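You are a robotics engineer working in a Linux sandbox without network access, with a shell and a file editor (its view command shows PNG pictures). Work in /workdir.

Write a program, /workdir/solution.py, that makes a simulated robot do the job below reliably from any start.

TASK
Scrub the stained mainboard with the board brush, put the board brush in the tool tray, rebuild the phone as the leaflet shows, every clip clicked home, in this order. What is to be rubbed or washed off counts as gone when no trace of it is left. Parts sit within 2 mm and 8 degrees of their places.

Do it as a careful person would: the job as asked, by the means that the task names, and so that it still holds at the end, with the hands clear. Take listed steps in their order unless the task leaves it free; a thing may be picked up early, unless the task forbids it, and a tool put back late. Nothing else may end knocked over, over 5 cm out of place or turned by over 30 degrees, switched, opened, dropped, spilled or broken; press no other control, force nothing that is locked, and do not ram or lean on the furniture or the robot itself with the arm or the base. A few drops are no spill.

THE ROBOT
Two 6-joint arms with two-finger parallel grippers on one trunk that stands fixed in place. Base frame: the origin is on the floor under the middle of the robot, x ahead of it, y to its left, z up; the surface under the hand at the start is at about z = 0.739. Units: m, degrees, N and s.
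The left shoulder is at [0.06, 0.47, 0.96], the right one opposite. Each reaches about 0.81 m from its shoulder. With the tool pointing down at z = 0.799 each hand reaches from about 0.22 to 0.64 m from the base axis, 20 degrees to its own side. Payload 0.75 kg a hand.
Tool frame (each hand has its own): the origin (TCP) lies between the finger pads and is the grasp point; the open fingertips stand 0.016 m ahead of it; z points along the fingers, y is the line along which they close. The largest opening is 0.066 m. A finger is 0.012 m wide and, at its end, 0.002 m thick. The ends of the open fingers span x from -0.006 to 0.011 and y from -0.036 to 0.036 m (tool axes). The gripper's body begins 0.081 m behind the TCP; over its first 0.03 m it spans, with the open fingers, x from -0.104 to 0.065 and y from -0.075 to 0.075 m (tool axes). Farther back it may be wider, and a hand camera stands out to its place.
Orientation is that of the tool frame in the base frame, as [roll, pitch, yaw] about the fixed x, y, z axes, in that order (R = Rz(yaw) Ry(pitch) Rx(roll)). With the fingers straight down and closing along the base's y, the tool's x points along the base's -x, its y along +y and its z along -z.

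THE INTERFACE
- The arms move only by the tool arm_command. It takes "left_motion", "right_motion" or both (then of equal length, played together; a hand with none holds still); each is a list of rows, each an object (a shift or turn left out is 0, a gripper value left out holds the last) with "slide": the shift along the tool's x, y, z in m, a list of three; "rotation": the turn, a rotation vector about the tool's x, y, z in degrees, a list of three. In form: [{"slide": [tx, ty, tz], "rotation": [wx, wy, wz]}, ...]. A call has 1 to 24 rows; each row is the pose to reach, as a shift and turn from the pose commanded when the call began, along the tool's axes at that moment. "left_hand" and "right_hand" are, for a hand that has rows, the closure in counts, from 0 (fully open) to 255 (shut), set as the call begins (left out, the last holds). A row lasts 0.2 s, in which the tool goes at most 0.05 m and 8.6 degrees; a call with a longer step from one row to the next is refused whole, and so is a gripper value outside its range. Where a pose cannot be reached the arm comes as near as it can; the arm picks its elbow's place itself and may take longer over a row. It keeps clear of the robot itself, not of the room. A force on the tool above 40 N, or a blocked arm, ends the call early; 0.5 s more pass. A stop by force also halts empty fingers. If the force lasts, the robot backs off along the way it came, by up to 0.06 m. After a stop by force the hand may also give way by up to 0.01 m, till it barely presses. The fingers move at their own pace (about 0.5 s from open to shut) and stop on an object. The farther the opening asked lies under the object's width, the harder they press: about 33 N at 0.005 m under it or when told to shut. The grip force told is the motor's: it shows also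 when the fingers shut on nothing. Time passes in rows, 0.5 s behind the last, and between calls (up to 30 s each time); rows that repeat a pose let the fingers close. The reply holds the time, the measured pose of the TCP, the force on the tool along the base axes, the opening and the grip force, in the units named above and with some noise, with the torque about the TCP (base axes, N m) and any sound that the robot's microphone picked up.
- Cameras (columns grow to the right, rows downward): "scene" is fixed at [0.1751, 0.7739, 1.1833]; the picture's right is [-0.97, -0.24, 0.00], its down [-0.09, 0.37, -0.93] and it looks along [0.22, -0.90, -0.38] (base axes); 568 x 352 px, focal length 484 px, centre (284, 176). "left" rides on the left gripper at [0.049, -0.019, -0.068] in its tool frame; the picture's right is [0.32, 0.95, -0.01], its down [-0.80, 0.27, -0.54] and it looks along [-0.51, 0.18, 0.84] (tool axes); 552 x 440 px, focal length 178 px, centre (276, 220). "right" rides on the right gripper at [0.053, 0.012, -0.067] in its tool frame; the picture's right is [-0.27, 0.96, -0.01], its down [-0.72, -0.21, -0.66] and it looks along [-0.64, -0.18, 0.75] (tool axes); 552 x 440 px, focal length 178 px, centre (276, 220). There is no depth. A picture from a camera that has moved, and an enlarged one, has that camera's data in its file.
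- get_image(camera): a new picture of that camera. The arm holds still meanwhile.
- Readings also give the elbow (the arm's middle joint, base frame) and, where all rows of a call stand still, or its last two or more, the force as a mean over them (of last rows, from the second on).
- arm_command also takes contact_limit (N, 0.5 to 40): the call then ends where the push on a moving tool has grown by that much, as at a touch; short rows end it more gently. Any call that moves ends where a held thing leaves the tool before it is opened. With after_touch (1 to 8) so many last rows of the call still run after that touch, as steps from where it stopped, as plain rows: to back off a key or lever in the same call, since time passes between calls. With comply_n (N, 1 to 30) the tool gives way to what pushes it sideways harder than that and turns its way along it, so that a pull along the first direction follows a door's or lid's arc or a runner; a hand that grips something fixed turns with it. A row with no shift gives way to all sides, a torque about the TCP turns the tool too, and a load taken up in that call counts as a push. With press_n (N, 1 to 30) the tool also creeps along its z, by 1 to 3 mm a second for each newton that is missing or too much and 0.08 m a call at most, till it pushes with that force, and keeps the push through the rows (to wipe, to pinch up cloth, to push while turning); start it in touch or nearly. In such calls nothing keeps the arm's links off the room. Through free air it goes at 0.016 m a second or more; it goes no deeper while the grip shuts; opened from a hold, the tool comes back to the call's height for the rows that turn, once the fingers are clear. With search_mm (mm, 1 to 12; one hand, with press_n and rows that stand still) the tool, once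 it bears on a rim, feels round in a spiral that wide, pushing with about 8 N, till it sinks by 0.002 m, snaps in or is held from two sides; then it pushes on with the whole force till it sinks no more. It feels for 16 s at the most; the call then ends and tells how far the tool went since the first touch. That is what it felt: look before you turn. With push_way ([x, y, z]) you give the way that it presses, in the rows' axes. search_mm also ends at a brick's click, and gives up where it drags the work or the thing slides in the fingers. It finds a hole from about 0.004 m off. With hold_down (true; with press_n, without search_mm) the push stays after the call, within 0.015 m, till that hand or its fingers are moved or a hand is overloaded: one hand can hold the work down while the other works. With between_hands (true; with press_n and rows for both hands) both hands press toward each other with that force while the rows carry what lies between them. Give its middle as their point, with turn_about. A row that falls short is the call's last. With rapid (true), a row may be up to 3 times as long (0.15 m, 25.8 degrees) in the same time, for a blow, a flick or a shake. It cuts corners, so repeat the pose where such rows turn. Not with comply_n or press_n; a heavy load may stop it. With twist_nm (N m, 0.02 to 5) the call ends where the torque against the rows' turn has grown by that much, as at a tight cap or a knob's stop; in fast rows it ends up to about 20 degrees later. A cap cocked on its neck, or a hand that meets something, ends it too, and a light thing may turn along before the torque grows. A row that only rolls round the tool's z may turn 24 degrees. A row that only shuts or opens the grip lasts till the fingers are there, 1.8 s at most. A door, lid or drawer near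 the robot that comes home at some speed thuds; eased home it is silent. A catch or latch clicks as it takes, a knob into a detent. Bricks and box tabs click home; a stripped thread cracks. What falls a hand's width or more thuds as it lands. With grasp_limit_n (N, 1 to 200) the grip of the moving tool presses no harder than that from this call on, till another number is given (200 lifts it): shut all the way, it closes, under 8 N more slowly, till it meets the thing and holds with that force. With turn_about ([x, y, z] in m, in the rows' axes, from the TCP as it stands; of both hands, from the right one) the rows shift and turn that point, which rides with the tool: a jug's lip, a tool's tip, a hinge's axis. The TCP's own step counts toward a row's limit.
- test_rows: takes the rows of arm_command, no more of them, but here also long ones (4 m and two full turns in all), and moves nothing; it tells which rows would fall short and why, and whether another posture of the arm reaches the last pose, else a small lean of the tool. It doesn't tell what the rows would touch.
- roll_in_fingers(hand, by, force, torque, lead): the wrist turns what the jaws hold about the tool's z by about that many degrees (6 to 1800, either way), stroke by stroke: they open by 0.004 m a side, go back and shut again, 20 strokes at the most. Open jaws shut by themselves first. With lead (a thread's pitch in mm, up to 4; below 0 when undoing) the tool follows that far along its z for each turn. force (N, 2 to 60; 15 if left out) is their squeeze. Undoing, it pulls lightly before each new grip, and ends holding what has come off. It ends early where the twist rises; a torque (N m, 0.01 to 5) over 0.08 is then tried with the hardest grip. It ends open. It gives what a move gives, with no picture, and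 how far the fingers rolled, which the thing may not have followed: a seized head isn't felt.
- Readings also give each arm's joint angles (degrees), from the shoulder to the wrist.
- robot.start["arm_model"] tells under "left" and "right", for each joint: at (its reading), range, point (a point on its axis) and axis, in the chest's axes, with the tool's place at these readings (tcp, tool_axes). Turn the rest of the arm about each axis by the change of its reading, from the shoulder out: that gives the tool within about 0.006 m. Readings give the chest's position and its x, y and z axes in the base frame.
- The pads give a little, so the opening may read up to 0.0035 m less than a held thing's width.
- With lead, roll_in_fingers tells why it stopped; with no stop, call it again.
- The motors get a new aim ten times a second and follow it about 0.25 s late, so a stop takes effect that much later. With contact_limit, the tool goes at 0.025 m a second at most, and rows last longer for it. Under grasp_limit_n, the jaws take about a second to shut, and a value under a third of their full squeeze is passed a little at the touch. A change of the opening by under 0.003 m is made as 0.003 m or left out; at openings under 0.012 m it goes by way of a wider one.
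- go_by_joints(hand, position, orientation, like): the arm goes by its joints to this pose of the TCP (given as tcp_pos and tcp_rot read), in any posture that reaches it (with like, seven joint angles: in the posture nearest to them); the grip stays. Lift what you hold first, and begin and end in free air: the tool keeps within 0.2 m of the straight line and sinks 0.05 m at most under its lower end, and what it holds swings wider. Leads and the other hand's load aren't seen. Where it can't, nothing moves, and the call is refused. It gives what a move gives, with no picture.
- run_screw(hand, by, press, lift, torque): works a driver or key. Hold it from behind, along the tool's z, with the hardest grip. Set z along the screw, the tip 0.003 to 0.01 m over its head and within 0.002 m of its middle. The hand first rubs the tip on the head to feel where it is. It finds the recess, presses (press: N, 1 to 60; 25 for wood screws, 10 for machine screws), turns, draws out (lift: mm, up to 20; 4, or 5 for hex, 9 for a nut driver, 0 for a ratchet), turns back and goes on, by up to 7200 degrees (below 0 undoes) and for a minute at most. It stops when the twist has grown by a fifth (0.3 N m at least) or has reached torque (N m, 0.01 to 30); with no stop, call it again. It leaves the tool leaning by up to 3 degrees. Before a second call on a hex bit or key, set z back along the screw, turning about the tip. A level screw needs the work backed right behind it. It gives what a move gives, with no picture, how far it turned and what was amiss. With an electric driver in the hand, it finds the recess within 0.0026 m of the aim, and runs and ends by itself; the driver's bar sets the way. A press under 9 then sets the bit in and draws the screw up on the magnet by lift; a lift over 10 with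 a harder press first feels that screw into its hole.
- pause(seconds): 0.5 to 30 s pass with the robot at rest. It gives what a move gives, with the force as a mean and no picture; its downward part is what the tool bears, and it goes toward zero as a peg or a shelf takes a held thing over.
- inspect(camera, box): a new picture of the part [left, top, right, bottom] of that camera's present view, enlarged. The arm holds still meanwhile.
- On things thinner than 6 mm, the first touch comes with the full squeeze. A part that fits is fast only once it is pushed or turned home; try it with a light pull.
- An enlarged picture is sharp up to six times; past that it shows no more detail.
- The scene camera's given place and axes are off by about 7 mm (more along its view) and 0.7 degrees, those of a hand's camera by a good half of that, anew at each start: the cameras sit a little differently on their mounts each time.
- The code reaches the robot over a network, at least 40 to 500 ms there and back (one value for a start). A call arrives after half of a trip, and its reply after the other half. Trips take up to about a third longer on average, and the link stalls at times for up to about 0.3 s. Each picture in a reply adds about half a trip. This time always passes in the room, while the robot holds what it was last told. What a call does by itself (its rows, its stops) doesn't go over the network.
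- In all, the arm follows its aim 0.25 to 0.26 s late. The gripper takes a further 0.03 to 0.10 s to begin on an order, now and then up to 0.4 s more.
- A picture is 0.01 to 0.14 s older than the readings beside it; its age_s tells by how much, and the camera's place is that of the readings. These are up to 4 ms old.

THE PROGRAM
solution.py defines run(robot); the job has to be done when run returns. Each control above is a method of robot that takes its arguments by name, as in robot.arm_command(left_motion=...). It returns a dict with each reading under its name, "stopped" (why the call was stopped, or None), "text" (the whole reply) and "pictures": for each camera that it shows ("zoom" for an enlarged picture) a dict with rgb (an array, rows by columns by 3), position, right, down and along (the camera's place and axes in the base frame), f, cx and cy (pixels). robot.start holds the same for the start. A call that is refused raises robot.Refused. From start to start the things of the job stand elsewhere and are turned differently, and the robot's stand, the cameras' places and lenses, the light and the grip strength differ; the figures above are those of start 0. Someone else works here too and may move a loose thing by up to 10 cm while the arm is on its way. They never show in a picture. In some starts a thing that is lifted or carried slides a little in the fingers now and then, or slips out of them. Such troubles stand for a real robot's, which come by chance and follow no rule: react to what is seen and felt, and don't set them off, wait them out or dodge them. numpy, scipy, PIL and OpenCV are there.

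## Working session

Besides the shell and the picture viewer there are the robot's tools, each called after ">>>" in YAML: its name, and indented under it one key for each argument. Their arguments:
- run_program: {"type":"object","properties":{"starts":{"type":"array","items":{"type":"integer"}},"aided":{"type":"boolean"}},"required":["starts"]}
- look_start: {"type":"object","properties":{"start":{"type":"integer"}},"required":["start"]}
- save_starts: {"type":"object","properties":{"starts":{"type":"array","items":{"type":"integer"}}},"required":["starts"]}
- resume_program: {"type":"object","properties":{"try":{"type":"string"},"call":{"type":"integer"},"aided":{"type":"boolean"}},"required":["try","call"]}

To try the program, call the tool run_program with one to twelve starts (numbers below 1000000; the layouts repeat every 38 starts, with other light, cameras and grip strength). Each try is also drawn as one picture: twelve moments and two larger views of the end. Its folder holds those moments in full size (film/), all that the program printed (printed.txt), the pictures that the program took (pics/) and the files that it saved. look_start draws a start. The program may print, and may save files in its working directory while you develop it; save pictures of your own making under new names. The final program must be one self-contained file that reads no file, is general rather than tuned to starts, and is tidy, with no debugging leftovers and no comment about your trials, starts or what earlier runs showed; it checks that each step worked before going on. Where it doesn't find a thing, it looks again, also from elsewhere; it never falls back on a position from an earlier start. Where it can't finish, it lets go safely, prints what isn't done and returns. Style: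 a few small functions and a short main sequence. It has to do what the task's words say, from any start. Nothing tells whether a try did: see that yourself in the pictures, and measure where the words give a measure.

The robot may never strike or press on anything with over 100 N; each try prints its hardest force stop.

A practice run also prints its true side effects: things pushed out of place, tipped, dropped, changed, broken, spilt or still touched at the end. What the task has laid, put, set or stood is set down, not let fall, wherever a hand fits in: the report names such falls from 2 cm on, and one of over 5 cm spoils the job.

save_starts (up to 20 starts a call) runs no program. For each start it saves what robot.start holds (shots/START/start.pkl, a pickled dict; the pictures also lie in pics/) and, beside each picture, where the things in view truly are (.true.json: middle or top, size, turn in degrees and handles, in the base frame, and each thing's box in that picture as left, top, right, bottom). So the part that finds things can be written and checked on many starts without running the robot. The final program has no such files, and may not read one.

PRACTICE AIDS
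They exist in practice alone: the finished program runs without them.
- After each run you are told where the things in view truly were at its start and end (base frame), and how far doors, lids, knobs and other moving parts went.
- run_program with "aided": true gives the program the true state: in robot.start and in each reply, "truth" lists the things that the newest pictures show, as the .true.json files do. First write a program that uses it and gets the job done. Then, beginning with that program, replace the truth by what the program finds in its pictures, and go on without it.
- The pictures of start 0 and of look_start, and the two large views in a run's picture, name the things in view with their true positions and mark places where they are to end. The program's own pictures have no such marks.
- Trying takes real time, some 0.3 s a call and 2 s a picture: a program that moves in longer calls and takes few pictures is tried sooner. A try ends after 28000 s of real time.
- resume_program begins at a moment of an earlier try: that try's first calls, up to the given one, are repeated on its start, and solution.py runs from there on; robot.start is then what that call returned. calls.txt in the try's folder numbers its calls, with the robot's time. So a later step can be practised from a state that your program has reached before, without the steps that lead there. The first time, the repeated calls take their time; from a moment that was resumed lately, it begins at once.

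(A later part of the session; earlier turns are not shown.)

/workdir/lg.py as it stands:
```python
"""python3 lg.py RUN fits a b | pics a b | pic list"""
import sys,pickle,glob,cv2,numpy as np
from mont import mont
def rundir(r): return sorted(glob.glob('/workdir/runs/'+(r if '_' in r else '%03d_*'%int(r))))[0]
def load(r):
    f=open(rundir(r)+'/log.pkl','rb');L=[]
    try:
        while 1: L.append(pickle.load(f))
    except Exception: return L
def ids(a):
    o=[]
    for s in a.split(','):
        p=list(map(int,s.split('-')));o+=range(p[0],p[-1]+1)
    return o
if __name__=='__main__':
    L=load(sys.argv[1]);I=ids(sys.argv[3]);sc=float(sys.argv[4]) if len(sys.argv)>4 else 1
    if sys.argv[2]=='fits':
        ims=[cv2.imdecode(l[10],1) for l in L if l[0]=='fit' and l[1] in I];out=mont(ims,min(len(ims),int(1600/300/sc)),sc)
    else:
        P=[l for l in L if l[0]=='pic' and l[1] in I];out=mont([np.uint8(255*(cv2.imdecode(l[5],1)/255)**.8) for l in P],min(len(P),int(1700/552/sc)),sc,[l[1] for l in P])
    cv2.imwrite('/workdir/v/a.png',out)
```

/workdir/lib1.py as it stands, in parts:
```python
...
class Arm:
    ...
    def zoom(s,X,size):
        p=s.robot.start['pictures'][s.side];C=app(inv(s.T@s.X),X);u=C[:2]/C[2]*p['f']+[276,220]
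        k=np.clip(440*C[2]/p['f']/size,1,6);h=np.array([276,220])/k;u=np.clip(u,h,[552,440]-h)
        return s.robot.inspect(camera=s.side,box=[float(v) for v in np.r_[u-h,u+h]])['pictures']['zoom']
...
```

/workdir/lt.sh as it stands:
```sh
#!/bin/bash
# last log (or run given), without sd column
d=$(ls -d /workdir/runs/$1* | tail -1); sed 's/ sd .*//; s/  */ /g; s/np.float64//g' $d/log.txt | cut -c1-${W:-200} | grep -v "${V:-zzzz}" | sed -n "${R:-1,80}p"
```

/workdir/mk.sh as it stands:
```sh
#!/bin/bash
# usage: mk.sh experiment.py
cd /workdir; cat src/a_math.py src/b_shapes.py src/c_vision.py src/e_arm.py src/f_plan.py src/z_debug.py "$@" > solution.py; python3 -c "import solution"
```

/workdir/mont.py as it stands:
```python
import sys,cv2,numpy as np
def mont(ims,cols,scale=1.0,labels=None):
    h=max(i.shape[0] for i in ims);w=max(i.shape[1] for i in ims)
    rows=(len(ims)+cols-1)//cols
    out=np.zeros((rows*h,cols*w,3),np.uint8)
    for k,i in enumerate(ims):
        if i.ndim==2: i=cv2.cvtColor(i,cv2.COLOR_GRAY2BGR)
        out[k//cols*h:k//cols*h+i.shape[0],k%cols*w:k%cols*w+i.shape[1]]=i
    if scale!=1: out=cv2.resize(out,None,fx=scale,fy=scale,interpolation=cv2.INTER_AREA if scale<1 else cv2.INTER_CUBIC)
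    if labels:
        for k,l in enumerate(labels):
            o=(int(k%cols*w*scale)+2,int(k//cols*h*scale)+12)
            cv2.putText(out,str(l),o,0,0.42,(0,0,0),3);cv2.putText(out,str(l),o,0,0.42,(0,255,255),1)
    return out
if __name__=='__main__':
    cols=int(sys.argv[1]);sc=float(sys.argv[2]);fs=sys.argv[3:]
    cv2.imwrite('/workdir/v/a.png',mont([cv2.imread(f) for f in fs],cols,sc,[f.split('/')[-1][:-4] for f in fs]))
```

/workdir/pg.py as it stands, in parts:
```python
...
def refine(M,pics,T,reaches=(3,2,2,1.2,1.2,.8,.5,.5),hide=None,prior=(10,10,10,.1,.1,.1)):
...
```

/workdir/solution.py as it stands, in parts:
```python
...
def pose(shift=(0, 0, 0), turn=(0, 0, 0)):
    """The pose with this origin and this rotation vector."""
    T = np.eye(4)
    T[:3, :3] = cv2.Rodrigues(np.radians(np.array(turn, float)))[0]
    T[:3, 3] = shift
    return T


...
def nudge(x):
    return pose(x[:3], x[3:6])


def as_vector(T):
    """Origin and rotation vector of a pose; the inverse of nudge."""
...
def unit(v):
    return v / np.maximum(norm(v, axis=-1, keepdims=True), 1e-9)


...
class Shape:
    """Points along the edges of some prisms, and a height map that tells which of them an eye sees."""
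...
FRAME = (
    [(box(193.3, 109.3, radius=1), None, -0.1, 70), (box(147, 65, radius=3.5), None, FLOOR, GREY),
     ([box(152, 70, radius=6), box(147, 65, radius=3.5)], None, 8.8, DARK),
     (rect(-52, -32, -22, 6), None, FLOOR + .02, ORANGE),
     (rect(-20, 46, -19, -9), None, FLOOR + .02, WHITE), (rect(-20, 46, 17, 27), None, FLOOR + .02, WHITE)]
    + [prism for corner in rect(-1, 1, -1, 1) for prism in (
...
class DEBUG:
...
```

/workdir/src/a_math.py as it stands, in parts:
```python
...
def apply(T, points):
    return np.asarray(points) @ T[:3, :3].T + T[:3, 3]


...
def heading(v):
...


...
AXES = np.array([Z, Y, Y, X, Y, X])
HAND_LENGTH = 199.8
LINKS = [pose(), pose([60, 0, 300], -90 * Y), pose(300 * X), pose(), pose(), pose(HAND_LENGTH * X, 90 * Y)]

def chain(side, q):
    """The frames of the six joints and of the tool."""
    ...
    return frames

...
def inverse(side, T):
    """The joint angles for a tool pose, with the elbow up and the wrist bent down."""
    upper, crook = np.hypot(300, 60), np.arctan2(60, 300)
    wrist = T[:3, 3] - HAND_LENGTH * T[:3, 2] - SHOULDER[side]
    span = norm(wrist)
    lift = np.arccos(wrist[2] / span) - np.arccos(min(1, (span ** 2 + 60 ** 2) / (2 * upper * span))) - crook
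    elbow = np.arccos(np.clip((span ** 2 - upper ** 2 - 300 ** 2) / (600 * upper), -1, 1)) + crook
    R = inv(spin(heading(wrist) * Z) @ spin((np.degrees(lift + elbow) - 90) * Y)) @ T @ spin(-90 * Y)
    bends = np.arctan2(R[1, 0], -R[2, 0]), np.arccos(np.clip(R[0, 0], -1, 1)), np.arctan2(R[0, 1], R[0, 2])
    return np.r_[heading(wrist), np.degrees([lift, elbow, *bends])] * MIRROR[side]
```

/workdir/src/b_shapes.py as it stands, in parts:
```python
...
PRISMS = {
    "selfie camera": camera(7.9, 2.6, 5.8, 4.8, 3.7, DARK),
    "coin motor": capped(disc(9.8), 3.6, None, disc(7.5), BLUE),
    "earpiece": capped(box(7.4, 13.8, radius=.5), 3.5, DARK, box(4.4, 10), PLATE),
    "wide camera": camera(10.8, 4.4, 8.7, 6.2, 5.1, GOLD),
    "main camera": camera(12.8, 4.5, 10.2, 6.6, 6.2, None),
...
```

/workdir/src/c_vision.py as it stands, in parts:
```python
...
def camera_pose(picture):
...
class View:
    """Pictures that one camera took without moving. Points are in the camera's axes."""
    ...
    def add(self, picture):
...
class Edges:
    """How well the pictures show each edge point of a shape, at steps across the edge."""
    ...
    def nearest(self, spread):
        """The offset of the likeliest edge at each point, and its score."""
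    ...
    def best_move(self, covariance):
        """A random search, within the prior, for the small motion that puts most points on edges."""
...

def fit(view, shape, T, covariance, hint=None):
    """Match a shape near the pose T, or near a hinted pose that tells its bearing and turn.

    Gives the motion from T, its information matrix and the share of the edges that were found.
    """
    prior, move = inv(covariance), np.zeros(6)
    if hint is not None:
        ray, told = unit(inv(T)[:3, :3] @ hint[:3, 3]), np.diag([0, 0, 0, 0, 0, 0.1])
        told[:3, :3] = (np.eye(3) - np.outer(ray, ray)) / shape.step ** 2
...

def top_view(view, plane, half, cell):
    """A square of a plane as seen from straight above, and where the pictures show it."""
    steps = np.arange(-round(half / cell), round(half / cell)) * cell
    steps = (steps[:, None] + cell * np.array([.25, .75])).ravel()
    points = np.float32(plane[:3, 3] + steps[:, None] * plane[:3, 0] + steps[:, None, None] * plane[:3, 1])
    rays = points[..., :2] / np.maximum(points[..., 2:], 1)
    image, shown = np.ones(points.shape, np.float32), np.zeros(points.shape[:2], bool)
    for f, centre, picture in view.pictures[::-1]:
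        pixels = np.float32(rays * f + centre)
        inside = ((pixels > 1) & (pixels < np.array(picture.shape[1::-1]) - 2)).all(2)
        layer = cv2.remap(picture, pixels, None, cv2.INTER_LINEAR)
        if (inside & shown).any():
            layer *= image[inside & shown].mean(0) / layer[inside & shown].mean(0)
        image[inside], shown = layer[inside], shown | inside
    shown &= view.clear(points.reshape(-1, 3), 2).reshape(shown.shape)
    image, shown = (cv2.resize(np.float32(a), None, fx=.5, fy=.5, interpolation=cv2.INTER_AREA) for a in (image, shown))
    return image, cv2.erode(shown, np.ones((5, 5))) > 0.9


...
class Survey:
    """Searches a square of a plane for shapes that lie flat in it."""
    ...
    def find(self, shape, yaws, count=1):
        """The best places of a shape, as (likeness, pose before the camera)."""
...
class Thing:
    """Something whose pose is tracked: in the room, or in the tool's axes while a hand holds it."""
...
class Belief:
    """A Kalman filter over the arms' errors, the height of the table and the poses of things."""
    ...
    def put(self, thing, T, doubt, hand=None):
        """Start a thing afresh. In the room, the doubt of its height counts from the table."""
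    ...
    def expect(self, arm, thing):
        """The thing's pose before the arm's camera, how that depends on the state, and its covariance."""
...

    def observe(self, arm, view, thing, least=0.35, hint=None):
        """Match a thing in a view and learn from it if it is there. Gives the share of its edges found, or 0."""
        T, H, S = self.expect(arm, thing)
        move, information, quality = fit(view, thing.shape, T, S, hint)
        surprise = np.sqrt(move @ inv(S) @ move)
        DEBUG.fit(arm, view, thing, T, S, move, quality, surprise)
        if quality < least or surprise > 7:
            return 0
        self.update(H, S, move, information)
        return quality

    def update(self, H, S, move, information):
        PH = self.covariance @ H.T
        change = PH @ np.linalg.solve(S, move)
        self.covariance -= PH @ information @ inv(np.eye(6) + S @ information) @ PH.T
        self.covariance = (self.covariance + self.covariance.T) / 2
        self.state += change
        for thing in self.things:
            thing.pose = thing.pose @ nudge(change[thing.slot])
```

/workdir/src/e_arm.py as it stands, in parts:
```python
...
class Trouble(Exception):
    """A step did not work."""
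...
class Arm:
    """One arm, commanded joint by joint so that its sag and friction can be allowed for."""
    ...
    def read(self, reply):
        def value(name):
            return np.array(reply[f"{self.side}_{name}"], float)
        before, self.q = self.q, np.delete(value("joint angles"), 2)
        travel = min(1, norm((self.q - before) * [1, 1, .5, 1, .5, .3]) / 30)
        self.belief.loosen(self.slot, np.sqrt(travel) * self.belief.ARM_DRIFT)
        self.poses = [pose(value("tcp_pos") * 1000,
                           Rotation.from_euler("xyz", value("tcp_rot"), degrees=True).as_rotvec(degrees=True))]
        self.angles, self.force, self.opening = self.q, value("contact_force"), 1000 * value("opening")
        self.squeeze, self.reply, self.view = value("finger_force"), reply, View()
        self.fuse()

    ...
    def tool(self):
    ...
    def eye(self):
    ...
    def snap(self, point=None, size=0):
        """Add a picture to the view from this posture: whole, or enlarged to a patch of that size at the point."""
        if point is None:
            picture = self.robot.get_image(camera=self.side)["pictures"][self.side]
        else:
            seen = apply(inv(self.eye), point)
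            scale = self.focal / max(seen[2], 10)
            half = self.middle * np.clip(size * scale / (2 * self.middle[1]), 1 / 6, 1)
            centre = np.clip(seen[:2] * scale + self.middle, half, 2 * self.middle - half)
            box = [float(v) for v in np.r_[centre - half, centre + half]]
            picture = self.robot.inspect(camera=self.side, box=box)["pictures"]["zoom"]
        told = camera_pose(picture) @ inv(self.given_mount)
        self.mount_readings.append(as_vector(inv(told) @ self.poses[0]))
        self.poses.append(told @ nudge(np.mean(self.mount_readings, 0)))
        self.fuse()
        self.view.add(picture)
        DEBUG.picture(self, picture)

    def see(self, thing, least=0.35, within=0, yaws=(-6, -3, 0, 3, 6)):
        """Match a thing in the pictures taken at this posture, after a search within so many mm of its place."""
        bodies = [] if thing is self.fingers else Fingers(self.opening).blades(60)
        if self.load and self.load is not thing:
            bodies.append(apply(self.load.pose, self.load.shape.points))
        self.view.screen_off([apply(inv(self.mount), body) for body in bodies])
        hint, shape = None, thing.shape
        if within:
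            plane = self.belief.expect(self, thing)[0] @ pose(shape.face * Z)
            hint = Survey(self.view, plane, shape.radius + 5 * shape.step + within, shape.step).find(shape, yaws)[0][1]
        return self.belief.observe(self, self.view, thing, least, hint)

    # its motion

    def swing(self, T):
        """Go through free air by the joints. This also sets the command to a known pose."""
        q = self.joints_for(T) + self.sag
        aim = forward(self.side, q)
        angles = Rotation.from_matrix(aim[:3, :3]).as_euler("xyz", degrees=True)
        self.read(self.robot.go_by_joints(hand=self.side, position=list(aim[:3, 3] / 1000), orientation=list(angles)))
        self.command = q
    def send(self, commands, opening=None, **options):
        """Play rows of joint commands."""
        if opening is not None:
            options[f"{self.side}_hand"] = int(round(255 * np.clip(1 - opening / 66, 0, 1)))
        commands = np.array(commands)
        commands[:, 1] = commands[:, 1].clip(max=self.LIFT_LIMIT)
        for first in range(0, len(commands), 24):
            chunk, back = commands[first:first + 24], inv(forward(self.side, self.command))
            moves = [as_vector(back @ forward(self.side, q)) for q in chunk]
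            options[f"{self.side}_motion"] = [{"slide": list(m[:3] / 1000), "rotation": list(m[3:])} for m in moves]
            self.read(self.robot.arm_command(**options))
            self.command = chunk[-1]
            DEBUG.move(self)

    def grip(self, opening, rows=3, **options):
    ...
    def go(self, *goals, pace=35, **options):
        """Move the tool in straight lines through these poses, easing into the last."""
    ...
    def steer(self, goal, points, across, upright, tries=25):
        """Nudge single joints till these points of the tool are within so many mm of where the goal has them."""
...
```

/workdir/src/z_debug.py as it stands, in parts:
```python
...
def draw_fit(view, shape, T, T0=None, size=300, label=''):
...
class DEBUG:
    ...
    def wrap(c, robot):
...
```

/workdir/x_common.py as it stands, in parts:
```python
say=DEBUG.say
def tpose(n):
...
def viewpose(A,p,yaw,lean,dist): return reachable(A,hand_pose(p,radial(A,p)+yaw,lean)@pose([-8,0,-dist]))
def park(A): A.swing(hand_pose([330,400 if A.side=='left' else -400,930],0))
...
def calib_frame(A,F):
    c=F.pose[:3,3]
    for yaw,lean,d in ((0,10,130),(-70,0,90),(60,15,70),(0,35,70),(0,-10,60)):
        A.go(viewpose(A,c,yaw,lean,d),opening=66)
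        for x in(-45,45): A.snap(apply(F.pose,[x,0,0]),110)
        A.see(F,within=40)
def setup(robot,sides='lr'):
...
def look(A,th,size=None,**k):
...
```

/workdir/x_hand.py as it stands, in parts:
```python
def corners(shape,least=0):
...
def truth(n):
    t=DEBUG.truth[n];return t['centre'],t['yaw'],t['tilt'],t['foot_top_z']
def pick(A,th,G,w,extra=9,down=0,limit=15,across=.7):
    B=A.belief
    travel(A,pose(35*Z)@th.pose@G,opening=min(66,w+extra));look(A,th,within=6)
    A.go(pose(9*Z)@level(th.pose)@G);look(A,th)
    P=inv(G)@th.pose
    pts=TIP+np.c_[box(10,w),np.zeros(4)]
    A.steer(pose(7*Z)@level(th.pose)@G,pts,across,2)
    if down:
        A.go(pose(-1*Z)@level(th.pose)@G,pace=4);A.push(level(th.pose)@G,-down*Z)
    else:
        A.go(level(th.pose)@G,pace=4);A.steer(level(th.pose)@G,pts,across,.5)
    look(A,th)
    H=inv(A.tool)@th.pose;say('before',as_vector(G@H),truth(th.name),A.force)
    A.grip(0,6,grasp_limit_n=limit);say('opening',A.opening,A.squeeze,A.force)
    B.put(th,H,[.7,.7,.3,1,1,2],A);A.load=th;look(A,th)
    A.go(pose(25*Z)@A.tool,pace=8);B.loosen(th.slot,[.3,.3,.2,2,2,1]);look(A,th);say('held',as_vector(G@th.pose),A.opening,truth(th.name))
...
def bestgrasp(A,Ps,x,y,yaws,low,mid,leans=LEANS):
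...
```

View /workdir/v/a.png

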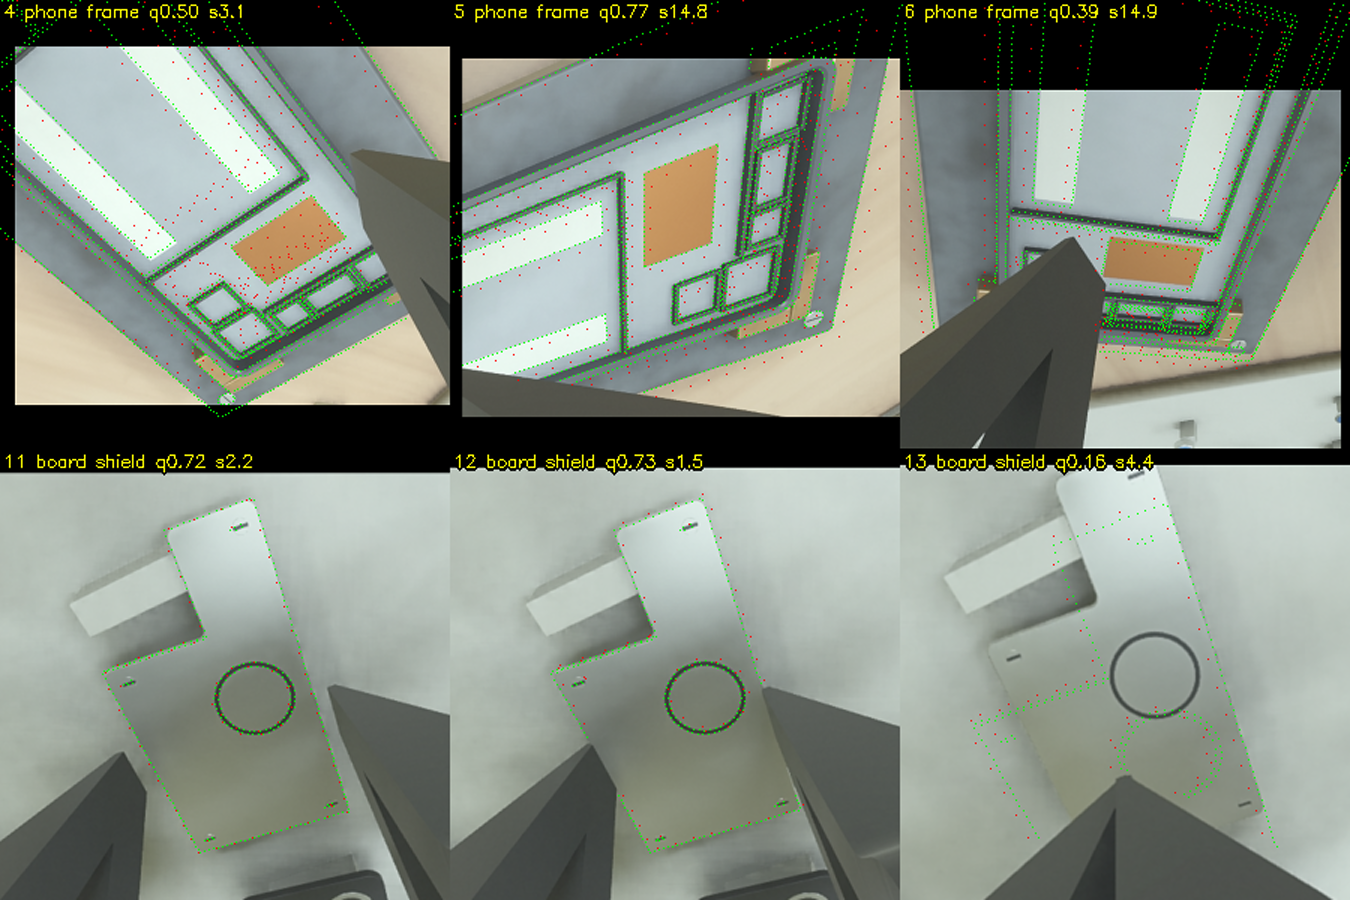

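```bash
cd /workdir && python3 - <<'E'
s=open('src/c_vision.py').read()
i=s.index('def fit(');j=s.index('def top_view')
s=s[:i]+'''def refine(view, shape, T, prior, move, search):
    """Improve the motion from T to a shape in a view, first searching within a covariance.

    Gives the share of the edges found, the motion, its information matrix and a narrower covariance to search.
    """
    start = T @ nudge(move)
    visible = shape.edges(inv(start)[:3, 3])
    edges = Edges(view, visible, start, 1, 1)
    if len(edges.pixel) < 12:
        return 0.0, move, np.zeros((6, 6)), None
    fine = max(0.12, np.percentile(edges.pixel, 25))
    spread = edges.slopes.T @ edges.slopes / len(edges.slopes)
    doubt = np.sqrt(np.trace(spread @ search))
    edges = Edges(view, visible, start, 3.5 * doubt + 3 * fine, max(fine, doubt / 12))
    move = as_vector(nudge(move) @ nudge(edges.best_move(search)))
    for reach in (max(6 * fine, doubt / 2), 5 * fine, 4 * fine, 3.5 * fine):
        edges = Edges(view, visible, T @ nudge(move), reach + fine, max(0.7 * fine, reach / 10))
        offset, score = edges.nearest(reach / 1.5)
        noise = np.hypot(0.07, 0.3 * edges.pixel) * np.sqrt(5 / shape.step)
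        step = np.zeros(6)
        for _ in range(4):
            found = score / (1 + ((offset - edges.slopes @ step) / (reach / 2)) ** 2) ** 2
            weighted = edges.slopes.T * (found * edges.weight / noise ** 2)
            step = np.linalg.solve(weighted @ edges.slopes + prior, weighted @ offset - prior @ move)
        move = as_vector(nudge(move) @ nudge(step))
    narrower = inv(prior + spread / (doubt / 4.5) ** 2) if doubt > 0.6 else None
    return found @ edges.weight / max(edges.weight.sum(), 10), move, weighted @ edges.slopes, narrower


def fit(view, shape, T, covariance, hint=None):
    """Match a shape near the pose T, or near a hinted pose that tells its bearing and turn."""
    prior, search, best = inv(covariance), covariance, (-1, np.zeros(6))
    if hint is not None:
        ray, told = unit(inv(T)[:3, :3] @ hint[:3, 3]), np.diag([0, 0, 0, 0, 0, 0.1])
        told[:3, :3] = (np.eye(3) - np.outer(ray, ray)) / shape.step ** 2
        search = inv(prior + told)
        best = -1, search @ told @ as_vector(inv(T) @ hint)
    while search is not None:
        *result, search = refine(view, shape, T, prior, best[1], search)
        best = max(best, result, key=lambda r: r[0])
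    return best


'''+s[j:]
s=s.replace("move, information, quality = fit(","quality, move, information = fit(")
open('src/c_vision.py','w').write(s)
s=open('src/e_arm.py').read()
s=s.replace('''            self.command = chunk[-1]
            DEBUG.move(self)
''','''            self.command = self.q if self.reply["stopped"] else chunk[-1]
            DEBUG.move(self)
            if self.reply["stopped"]:
                raise Trouble(self.reply["stopped"])
''')
open('src/e_arm.py','w').write(s)
E
./mk.sh; cat > off.py <<'E'
"""offline helpers: rebuild views from a run's log"""
from solution import *
import lg
def views(run):
    L=lg.load(run);P={l[1]:l for l in L if l[0]=='pic'};Fs={l[1]:l for l in L if l[0]=='fit'}
    return L,P,Fs
def mkview(P,ids,screens=()):
    v=View()
    for i in ids: p=P[i];v.add(dict(f=p[2],cx=p[3],cy=p[4],rgb=cv2.imdecode(p[5],1)[...,::-1]))
    v.screens=list(screens);v.ids=ids;return v
E
cat > t1.py <<'E'
from off import *
import time
sh=Shape(FRAME);rng=np.random.default_rng(1)
for run in ('20','15'):
  L,P,Fs=views(run);S=Fs[4][6]
  for k in range(4,9):
    f=Fs[k];v=mkview(P,f[3],f[4]);T0=f[5]@nudge(f[7]);o=[];t=time.time()
    for i in range(6):
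        T=T0@nudge(np.linalg.cholesky(S)@rng.normal(size=6)) if i else f[5]
        hint=Survey(v,T@pose(sh.face*Z),sh.radius+47,sh.step).find(sh,(-6,-3,0,3,6))[0][1]
        o.append(fit(v,sh,T,S,hint)[0])
    print(run,k,'%.2f'%f[8],np.array(o),'%.1f'%((time.time()-t)/6))
E
python3 t1.py
```

```text
20 4 0.50 [0.49 0.49 0.49 0.5  0.5  0.24] 0.5
20 5 0.77 [0.77 0.24 0.77 0.77 0.77 0.77] 0.6
20 6 0.39 [0.72 0.72 0.39 0.39 0.72 0.72] 0.5
20 7 0.70 [0.71 0.71 0.71 0.2  0.25 0.71] 0.5
20 8 0.77 [0.77 0.22 0.77 0.77 0.35 0.77] 0.4
15 4 0.72 [0.72 0.72 0.17 0.72 0.72 0.72] 0.6
15 5 0.63 [0.63 0.63 0.63 0.23 0.63 0.63] 0.5
15 6 0.73 [0.74 0.74 0.74 0.74 0.74 0.74] 0.6
15 7 0.69 [0.69 0.69 0.69 0.69 0.7  0.4 ] 0.6
15 8 0.74 [0.73 0.19 0.73 0.73 0.35 0.73] 0.5
```

```bash
cd /workdir && cat > t2.py <<'E'
from off import *
import json,glob
L=lg.load('20');last=None
fs=sorted(glob.glob(lg.rundir('20')+'/pics/*zoom.json'));print(len(fs))
for l in L[:150]:
    if l[0]=='move': last=l
    if l[0]=='pic' and last and l[1]<21: print(l[1],last[1],l[7]-last[4])
print(open(fs[5]).read()[:600])
E
python3 t2.py
```

```text
62
2 5 [ 0.01 -0.02  0.03  0.01 -0.02  0.02]
3 5 [ 0.01 -0.04  0.04  0.02 -0.03  0.03]
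4 8 [-0.   -0.02  0.03  0.01 -0.01  0.02]
5 8 [-0.   -0.04  0.05  0.01 -0.02  0.02]
6 11 [ 0.   -0.03  0.02  0.01 -0.    0.02]
7 13 [-0.01  0.02  0.02  0.    0.01  0.  ]
8 13 [-0.01  0.01  0.01  0.01  0.    0.  ]
9 16 [-0.   -0.01  0.02  0.    0.03  0.01]
10 16 [-0.   -0.02  0.03  0.    0.03  0.01]
11 19 [-0.   -0.01 -0.    0.03 -0.   -0.  ]
12 19 [-0.01 -0.01 -0.    0.05 -0.   -0.01]
13 22 [-0.01 -0.02  0.02  0.01 -0.01  0.01]
14 22 [-0.01 -0.02  0.03  0.01 -0.03  0.01]
15 25 [-0.01 -0.01  0.01  0.02  0.01  0.01]
16 25 [-0.01 -0.02  0.02  0.02  0.01  0.01]
17 28 [ 0.01 -0.02  0.01 -0.01  0.01  0.  ]
18 30 [-0.01 -0.02  0.02  0.   -0.    0.  ]
19 36 [-0.   -0.01  0.02  0.    0.01  0.  ]
20 38 [ 0.   -0.02  0.03  0.    0.01  0.01]
{"position": [0.3834, -0.0191, 0.9656], "right": [-0.574, 0.8137, 0.0914], "down": [0.608, 0.3488, 0.7132], "along": [0.5485, 0.465, -0.695], "f": 1051.7, "cx": 158.9, "cy": 365.7, "age_s": 0.028}
```

```bash
cd /workdir && cat > t2.py <<'E'
from off import *
import pickle
A=[];b=[]
for s in range(38):
    p=pickle.load(open(f'shots/{s}/start.pkl','rb'))
    for side in ('left','right'):
        m=p['arm_model'][side];q=np.delete(m['at'],2);fr=chain(side,q)
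        e=np.array(m['tcp'])*1000+[0,0,960]-fr[-1][:3,3];e2=np.array(p[side+'_tcp_pos'])*1000-fr[-1][:3,3]
        A.append(np.c_[fr[2][:3,2],fr[2][:3,0],fr[3][:3,0],fr[-1][:3,2]]);b.append(np.c_[e,e2])
A=np.vstack(A);b=np.vstack(b);x=np.linalg.lstsq(A,b,rcond=None)[0];print(x.T,b.std(0),(A@x-b).std(0))
sh=Shape(FRAME)
L,P,Fs=views('20');f=Fs[4];S=f[6];print(np.sqrt(np.diag(S)))
for ids in ([7],[8],[7,8]):
    v=mkview(P,ids,f[4]);T=f[5]@nudge(f[7])
    for k in (1,2,4): r=fit(v,sh,T,np.diag([1,1,2,1,1,.5])**2*k*k);print(ids,k,r[0],r[1])
E
python3 t2.py
```

```text
[[ 0.43 -0.01  0.03 -0.07]
 [ 0.42 -0.04  0.04 -0.09]] [0.25 0.26] [0.05 0.12]
[18.81 17.82 22.94  2.68  3.41  2.18]
[7] 1 0.7676728066806321 [-1.49  0.68 -0.97  0.75 -0.69  0.22]
[7] 2 0.7677764998281992 [-1.5   0.68 -0.99  0.76 -0.69  0.22]
[7] 4 0.7678114577825493 [-1.5   0.69 -0.99  0.76 -0.69  0.22]
[8] 1 0.7901544110607568 [ 0.03  0.04 -2.39  0.21 -1.37  0.11]
[8] 2 0.7901653098822456 [ 0.03  0.04 -2.39  0.21 -1.38  0.11]
[8] 4 0.790166914221444 [ 0.03  0.04 -2.39  0.21 -1.38  0.11]
[7, 8] 1 0.4921055817025004 [-0.03 -0.02  0.08 -0.04 -0.07 -0.02]
[7, 8] 2 0.4920905964420827 [-0.03 -0.02  0.08 -0.04 -0.07 -0.02]
[7, 8] 4 0.49253971553186054 [-0.03 -0.02  0.08 -0.03 -0.06 -0.02]
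```

```bash
cd /workdir && sed -i 's/pose(\[60, 0, 300\]/pose([CROOK, 0, 300]/; s/np.hypot(300, 60), np.arctan2(60, 300)/np.hypot(300, CROOK), np.arctan2(CROOK, 300)/; s/(span \*\* 2 + 60 \*\* 2)/(span ** 2 + CROOK ** 2)/; s/^HAND_LENGTH = 199.8/HAND_LENGTH, CROOK = 199.75, 59.55/' src/a_math.py; ./mk.sh; cat > t2.py <<'E'
from off import *
from mont import mont
sh=Shape(FRAME)
L,P,Fs=views('20');f=Fs[4];T=f[5]@nudge(f[7]);ims=[]
for i in (7,8):
    print(P[i][2:5],cv2.imdecode(P[i][5],1).shape)
    v=mkview(P,[i],f[4]);r=fit(v,sh,T,np.diag([1,1,2,1,1,.5])**2);T1=T@nudge(r[1])
    print(fit(mkview(P,[7,8],f[4]),sh,T1,np.diag([1,1,2,1,1,.5])**2/100)[:2], as_vector(inv(T1)))
    ims.append(draw_fit(mkview(P,[15-i],f[4]),sh,T1,size=750))
cv2.imwrite('v/a.png',mont(ims,2))
E
python3 t2.py; sed -n 12,17p runs/020*/calls.txt | cut -c1-200; ls runs/020*/pics | head -20 | tr '\n' ' '
```

```text
(1051.7, 158.9, 365.7) (440, 552, 3)
[np.float64(0.4902139394523378), array([ 0.54, -0.45,  0.49, -0.04,  0.16, -0.3 ])] [ 113.27  -64.38  204.31   62.83 -135.69  -53.08]
(838.9, 387.5, 542.2) (440, 552, 3)
[np.float64(0.4077553178128061), array([ 0.  ,  0.45,  1.  ,  0.31,  0.65, -0.39])] [ 114.31  -65.45  203.78   62.66 -134.95  -53.97]
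12 9.4 s inspect
13 11.5 s arm_command
14 11.6 s inspect
15 11.6 s inspect
16 15.2 s arm_command
17 15.3 s inspect
000_left.json 000_left.png 000_right.json 000_right.png 000_scene.json 000_scene.png 003_right.json 003_right.png 007_zoom.json 007_zoom.png 008_zoom.json 008_zoom.png 010_zoom.json 010_zoom.png 011_zoom.json 011_zoom.png 013_zoom.json 013_zoom.png 016_zoom.json 016_zoom.png 
```

View /workdir/v/a.png

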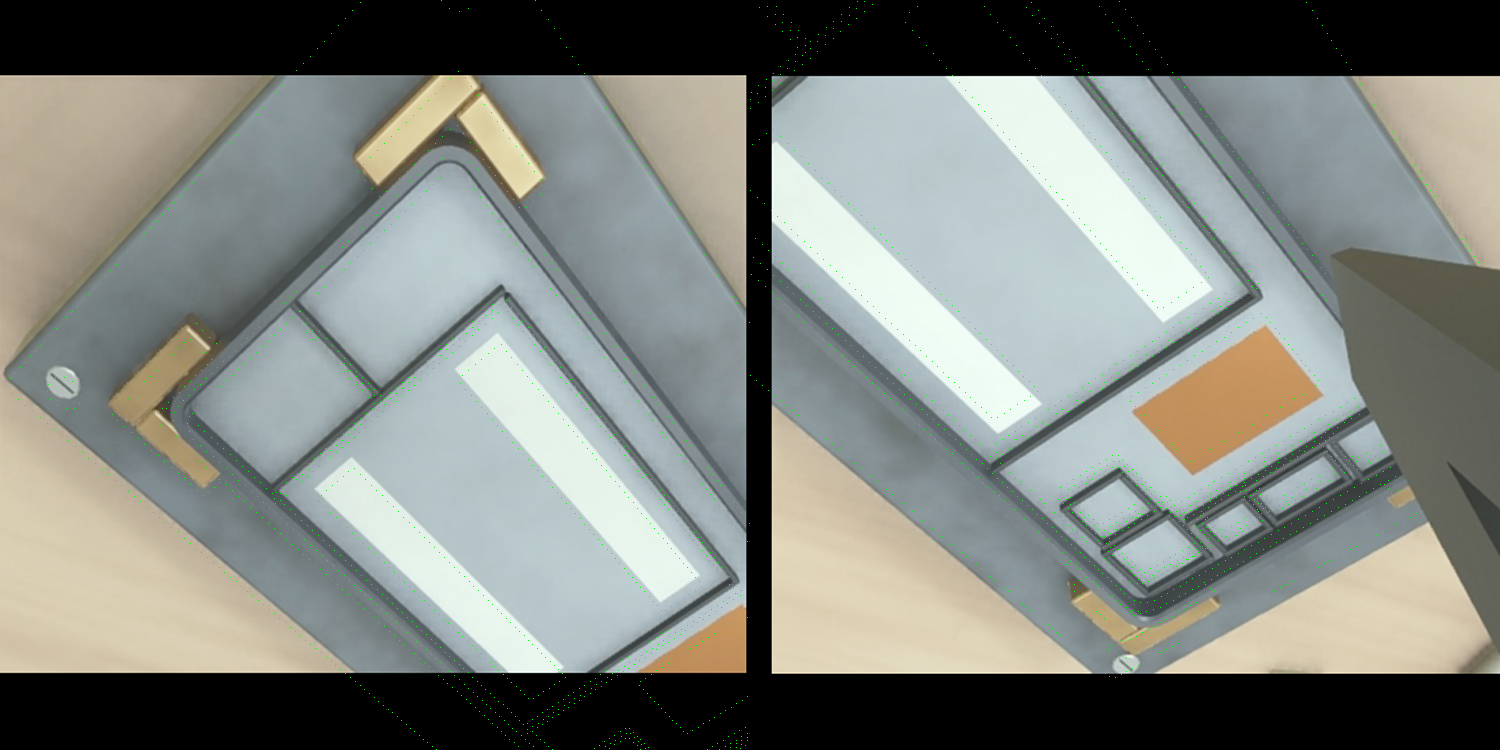

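```bash
cd /workdir && cat > x5.py <<'E'
def run(robot):
    robot=DEBUG.wrap(robot);B=Belief(744)
    L=Arm(robot,B,'left');A=Arm(robot,B,'right');c=tpose('phone frame')[:3,3]
    park(L);A.swing(viewpose(A,np.array([330,-150,744]),0,0,70))
    for yaw,lean,d in ((0,10,130),(-70,0,90),(60,15,70),(0,35,70),(0,35,60),(0,35,58),(0,-10,60)):
        A.go(viewpose(A,c,yaw,lean,d),opening=66)
        seen=apply(inv(A.eye),c);u=seen[:2]/seen[2]*A.focal+A.middle;bx=[float(v) for v in np.r_[u-[46,36.67],u+[46,36.67]]]
        ps=[]
        for i in range(6):
            ps.append(robot.inspect(camera='right',box=bx)['pictures']['zoom'])
            if i>2: robot.pause(seconds=.5)
        g=[cv2.GaussianBlur(np.float32(p['rgb']).mean(2),(0,0),1) for p in ps];w=cv2.createHanningWindow((552,440),cv2.CV_32F)
        say(*[np.array(cv2.phaseCorrelate(a.copy(),g[-1].copy(),w)[0]) for a in g[:-1]],[p.get('age_s') for p in ps])
        say('   ',*[as_vector(inv(camera_pose(ps[-1]))@camera_pose(p)) for p in ps[:2]])
E
./mk.sh x_common.py x5.py
```

```text
(no output)
```

>>> run_program:
  starts: [36]
  aided: true

```text
start 36: the program ran to its end; ended at 45 s after 72 calls; force stops 0; side effects: none; picture: runs/021_start36/film.png
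truly, at the start (base frame, m): board brush middle [0.294, 0.141, 0.752], turned -71.0 degrees; stained mainboard middle [0.403, 0.383, 0.759], turned -81.0 degrees; tool tray top [0.35, -0.09, 0.748], turned -78.0 degrees; charging board middle [0.458, 0.316, 0.759], turned -66.0 degrees; flat battery middle [0.532, -0.136, 0.759], turned 81.0 degrees; wide camera middle [0.373, 0.448, 0.757], turned 52.0 degrees; loudspeaker middle [0.395, 0.308, 0.759], turned -56.0 degrees; link ribbon middle [0.453, -0.137, 0.758], turned 93.0 degrees; board shield middle [0.494, -0.242, 0.758], turned 88.0 degrees; fingerprint sensor middle [0.401, 0.251, 0.758], turned -81.0 degrees; back cover middle [0.614, -0.186, 0.761], turned 83.0 degrees; camera bezel middle [0.551, -0.243, 0.758], turned 85.0 degrees; tool tray middle [0.35, -0.09, 0.755], turned -78.0 degrees; phone frame middle [0.474, 0.069, 0.769], turned -105.0 degrees; phone jig middle [0.474, 0.069, 0.757], turned -105.0 degrees; small parts tray middle [0.456, 0.341, 0.752], turned -81.0 degrees
truly, at the end (base frame, m): board brush middle [0.294, 0.141, 0.752], turned -71.0 degrees; stained mainboard middle [0.403, 0.383, 0.759], turned -81.0 degrees; tool tray top [0.35, -0.09, 0.748], turned -78.0 degrees; earpiece middle [0.538, 0.273, 0.759], turned -81.0 degrees; charging board middle [0.458, 0.316, 0.759], turned -66.0 degrees; flat battery middle [0.532, -0.136, 0.759], turned 81.0 degrees; main camera middle [0.545, 0.198, 0.747], turned 24.0 degrees; wide camera middle [0.373, 0.448, 0.757], turned 52.0 degrees; selfie camera middle [0.532, 0.324, 0.759], turned 78.0 degrees; loudspeaker middle [0.395, 0.308, 0.759], turned -56.0 degrees; link ribbon middle [0.453, -0.137, 0.758], turned 93.0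 degrees; board shield middle [0.494, -0.242, 0.758], turned 88.0 degrees; fingerprint sensor middle [0.401, 0.251, 0.758], turned -81.0 degrees; back cover middle [0.614, -0.186, 0.761], turned 83.0 degrees; camera bezel middle [0.551, -0.243, 0.758], turned 85.0 degrees; tool tray middle [0.35, -0.09, 0.755], turned -78.0 degrees
```

```bash
cd /workdir && ./lt.sh
```

```text
[12] [-14.9 -56.27] [-13.78 -47.98] [ -8.24 -31.36] [ -3.88 -15.09] [-0.04 0.01] [0.033, 0.026, 0.03, 0.024, 0.015, 0.03]
[12] [-0.51 -2.19 0.98 0.37 -0.09 -0.04] [-0.51 -2.19 0.98 0.4 -0.11 -0.05]
[22] [2.73 0.3 ] [0.9 0.68] [0.2 0.13] [0.08 0.04] [-0.02 -0.01] [0.041, 0.035, 0.015, 0.019, 0.044, 0.045]
[22] [ 0.01 0.18 -0.24 -0. 0.03 0.01] [ 0.01 0.12 -0.16 0. 0.01 0.01]
[32] [-0.15 -0.34] [ 0.07 -0.09] [ 0.04 -0.03] [ 0.04 -0.01] [ 0.04 -0.02] [0.045, 0.016, 0.019, 0.033, 0.025, 0.026]
[32] [ 0.01 -0.06 -0.08 0.02 -0.01 0.01] [ 0.01 -0.06 -0.08 0.01 -0. 0.01]
[42] [ 0. -0.3] [ 0.82 -0.04] [ 0.19 -0.06] [ 0.04 -0.08] [ 0.01 -0. ] [0.03, 0.043, 0.024, 0.018, 0.042, 0.034]
[42] [ 0.1 0.1 0.03 0.02 -0.01 0.06] [ 0.14 -0.03 -0. 0.01 0. 0.03]
[52] [-0.77 -3.4 ] [-0.66 -0.58] [ 0.03 -0.01] [0.04 0.01] [-0.03 0.02] [0.04, 0.02, 0.047, 0.018, 0.033, 0.024]
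[52] [-0.07 -0.27 -0.2 0. 0. 0. ] [-0.04 -0.14 -0.1 -0.01 0. 0. ]
[62] [-0.01 -0.15] [-0.07 -0.12] [-0.09 -0.06] [-0.09 0.01] [-0.06 0.01] [0.02, 0.034, 0.027, 0.041, 0.033, 0.024]
[62] [ 0. -0. -0. 0.01 -0. -0. ] [ 0. -0. -0. 0. -0. -0.]
[72] [1.01 4.95] [0.78 2.89] [0.02 0.9 ] [-0.02 0.08] [ 0.03 -0.01] [0.045, 0.039, 0.019, 0.023, 0.048, 0.039]
[72] [-0.08 -0. -0.11 -0.12 0.03 0.02] [-0. 0.05 -0.09 -0.06 0.01 0.01]
```

```bash
cd /workdir && python3 - <<'E'
s=open('src/c_vision.py').read()
s=s.replace('''least=0.35, hint=None):
        """Match a thing in a view and learn''','''least=0.35, hints=(None,)):
        """Match a thing in a view and learn''')
s=s.replace("quality, move, information = fit(view, thing.shape, T, S, hint)","quality, move, information = max((fit(view, thing.shape, T, S, hint) for hint in hints), key=lambda r: r[0])")
s=s.replace('''        self.covariance = (self.covariance + self.covariance.T) / 2
''','''        self.covariance = (self.covariance + self.covariance.T) / 2 + np.diag(0.02 * change) ** 2
''')
open('src/c_vision.py','w').write(s)
s=open('src/e_arm.py').read()
i=s.index("        hint, shape = None, thing.shape");j=s.index("    # its motion")
s=s[:i]+'''        hints, shape = [None], thing.shape
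        if within:
            T, _, S = self.belief.expect(self, thing)
            ray = inv(T)[:3, 3]
            doubt = np.sqrt(ray @ S[:3, :3] @ ray) / (ray @ ray)
            planes = [pose(k * doubt * T[:3, 3]) @ T @ pose(shape.face * Z)
                      for k in ((-1.6, -0.8, 0, 0.8, 1.6) if doubt * shape.radius > 1.5 * shape.step else (0,))]
            hints = [Survey(self.view, plane, shape.radius + 5 * shape.step + within, shape.step).find(shape, yaws)[0][1]
                     for plane in planes]
        return self.belief.observe(self, self.view, thing, least, hints)

'''+s[j:]
s=s.replace('''        if point is None:
            picture = self.robot.get_image''','''        while self.travel > 0.01:
            self.read(self.robot.pause(seconds=0.5))
        if point is None:
            picture = self.robot.get_image''')
s=s.replace("        travel = min(1,","        self.travel = min(1,").replace("np.sqrt(travel)","np.sqrt(self.travel)")
open('src/e_arm.py','w').write(s)
s=open('x_hand.py').read()
s=s.replace("    B.put(th,H,[.7,.7,.3,1,1,2],A);A.load=th;look(A,th)","    if A.opening<w-3: raise Trouble('empty')\n    B.put(th,H,[.7,.7,.3,1,1,2],A);A.load=th;look(A,th)")
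open('x_hand.py','w').write(s)
s=open('x_common.py').read()
s=s.replace("A.see(F,within=40)","A.see(F,.55,within=40)").replace("return t['centre']","return t['centre']")
open('x_common.py','w').write(s)
E
cat > x4.py <<'E'
def run(robot):
    robot,B,L,R,F=setup(robot,'r');A=R
    for n,w,x,y,yaws,lows in (('board shield',32.2,0,-8,(90,270),(-3,-1.8,-1,-.3)),('link ribbon',6,0,0,(0,180),(-2.5,-1,0)),('back cover',6,-55,31.6,(0,180),(-2.5,))):
        th=Thing(n,Shape(PRISMS[n]))
        for low in lows:
            B.put(th,tpose(n),[1,1,.5,.05,.05,1.5]);say('=====',n,low,truth(n))
            G=bestgrasp(A,[th.pose],x,y,yaws,low,.6,[0,10])
            try:
                pick(A,th,G,w,7)
                A.go(pose(-20*Z)@A.tool,pace=6);A.steer(pose(Z)@tpose0@inv(th.pose),apply(th.pose,corners(th.shape)),.5,.7) if (tpose0:=pose([*(A.tool@th.pose)[:2,3],B.table+13+3*(n=='back cover')],heading((A.tool@th.pose)[:,0])*Z)) is not None else 0
            except Trouble as e: say('FAILED',e)
            A.grip(w+6);A.load=None;A.go(pose(25*Z)@A.tool,pace=8);A.snap();say('back',truth(n))
E
./mk.sh x_common.py x_hand.py x4.py
```

```text
(no output)
```

>>> run_program:
  starts: [36]
  aided: true

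```text
start 36: the program ran to its end; ended at 239 s after 260 calls; force stops 0; side effects: none; picture: runs/022_start36/film.png
truly, at the start (base frame, m): board brush middle [0.294, 0.141, 0.752], turned -71.0 degrees; stained mainboard middle [0.403, 0.383, 0.759], turned -81.0 degrees; tool tray top [0.35, -0.09, 0.748], turned -78.0 degrees; charging board middle [0.458, 0.316, 0.759], turned -66.0 degrees; flat battery middle [0.532, -0.136, 0.759], turned 81.0 degrees; wide camera middle [0.373, 0.448, 0.757], turned 52.0 degrees; loudspeaker middle [0.395, 0.308, 0.759], turned -56.0 degrees; link ribbon middle [0.453, -0.137, 0.758], turned 93.0 degrees; board shield middle [0.494, -0.242, 0.758], turned 88.0 degrees; fingerprint sensor middle [0.401, 0.251, 0.758], turned -81.0 degrees; back cover middle [0.614, -0.186, 0.761], turned 83.0 degrees; camera bezel middle [0.551, -0.243, 0.758], turned 85.0 degrees; tool tray middle [0.35, -0.09, 0.755], turned -78.0 degrees; phone frame middle [0.474, 0.069, 0.769], turned -105.0 degrees; phone jig middle [0.474, 0.069, 0.757], turned -105.0 degrees; small parts tray middle [0.456, 0.341, 0.752], turned -81.0 degrees
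truly, at the end (base frame, m): board brush middle [0.294, 0.141, 0.752], turned -71.0 degrees; stained mainboard middle [0.403, 0.383, 0.759], turned -81.0 degrees; tool tray top [0.35, -0.09, 0.748], turned -78.0 degrees; charging board middle [0.458, 0.316, 0.759], turned -66.0 degrees; flat battery middle [0.532, -0.136, 0.759], turned 81.0 degrees; wide camera middle [0.373, 0.448, 0.757], turned 52.0 degrees; loudspeaker middle [0.395, 0.308, 0.759], turned -56.0 degrees; link ribbon middle [0.465, -0.137, 0.749], turned 93.0 degrees; board shield middle [0.496, -0.238, 0.759], turned 90.0 degrees; fingerprint sensor middle [0.401, 0.251, 0.758], turned -81.0 degrees; back cover middle [0.612, -0.187, 0.761], turned 83.0 degrees; camera bezel middle [0.551, -0.243, 0.758], turned 85.0 degrees; large parts tray middle [0.541, -0.187, 0.753], turned -87.0 degrees; grey barrel plug middle [0.63, -0.351, 0.749], turned 90.0 degrees; yellow banana plug middle [0.614, -0.413, 0.749], turned 100.0 degrees; black banana plug middle [0.617, -0.432, 0.749], turned 100.0 degrees
```

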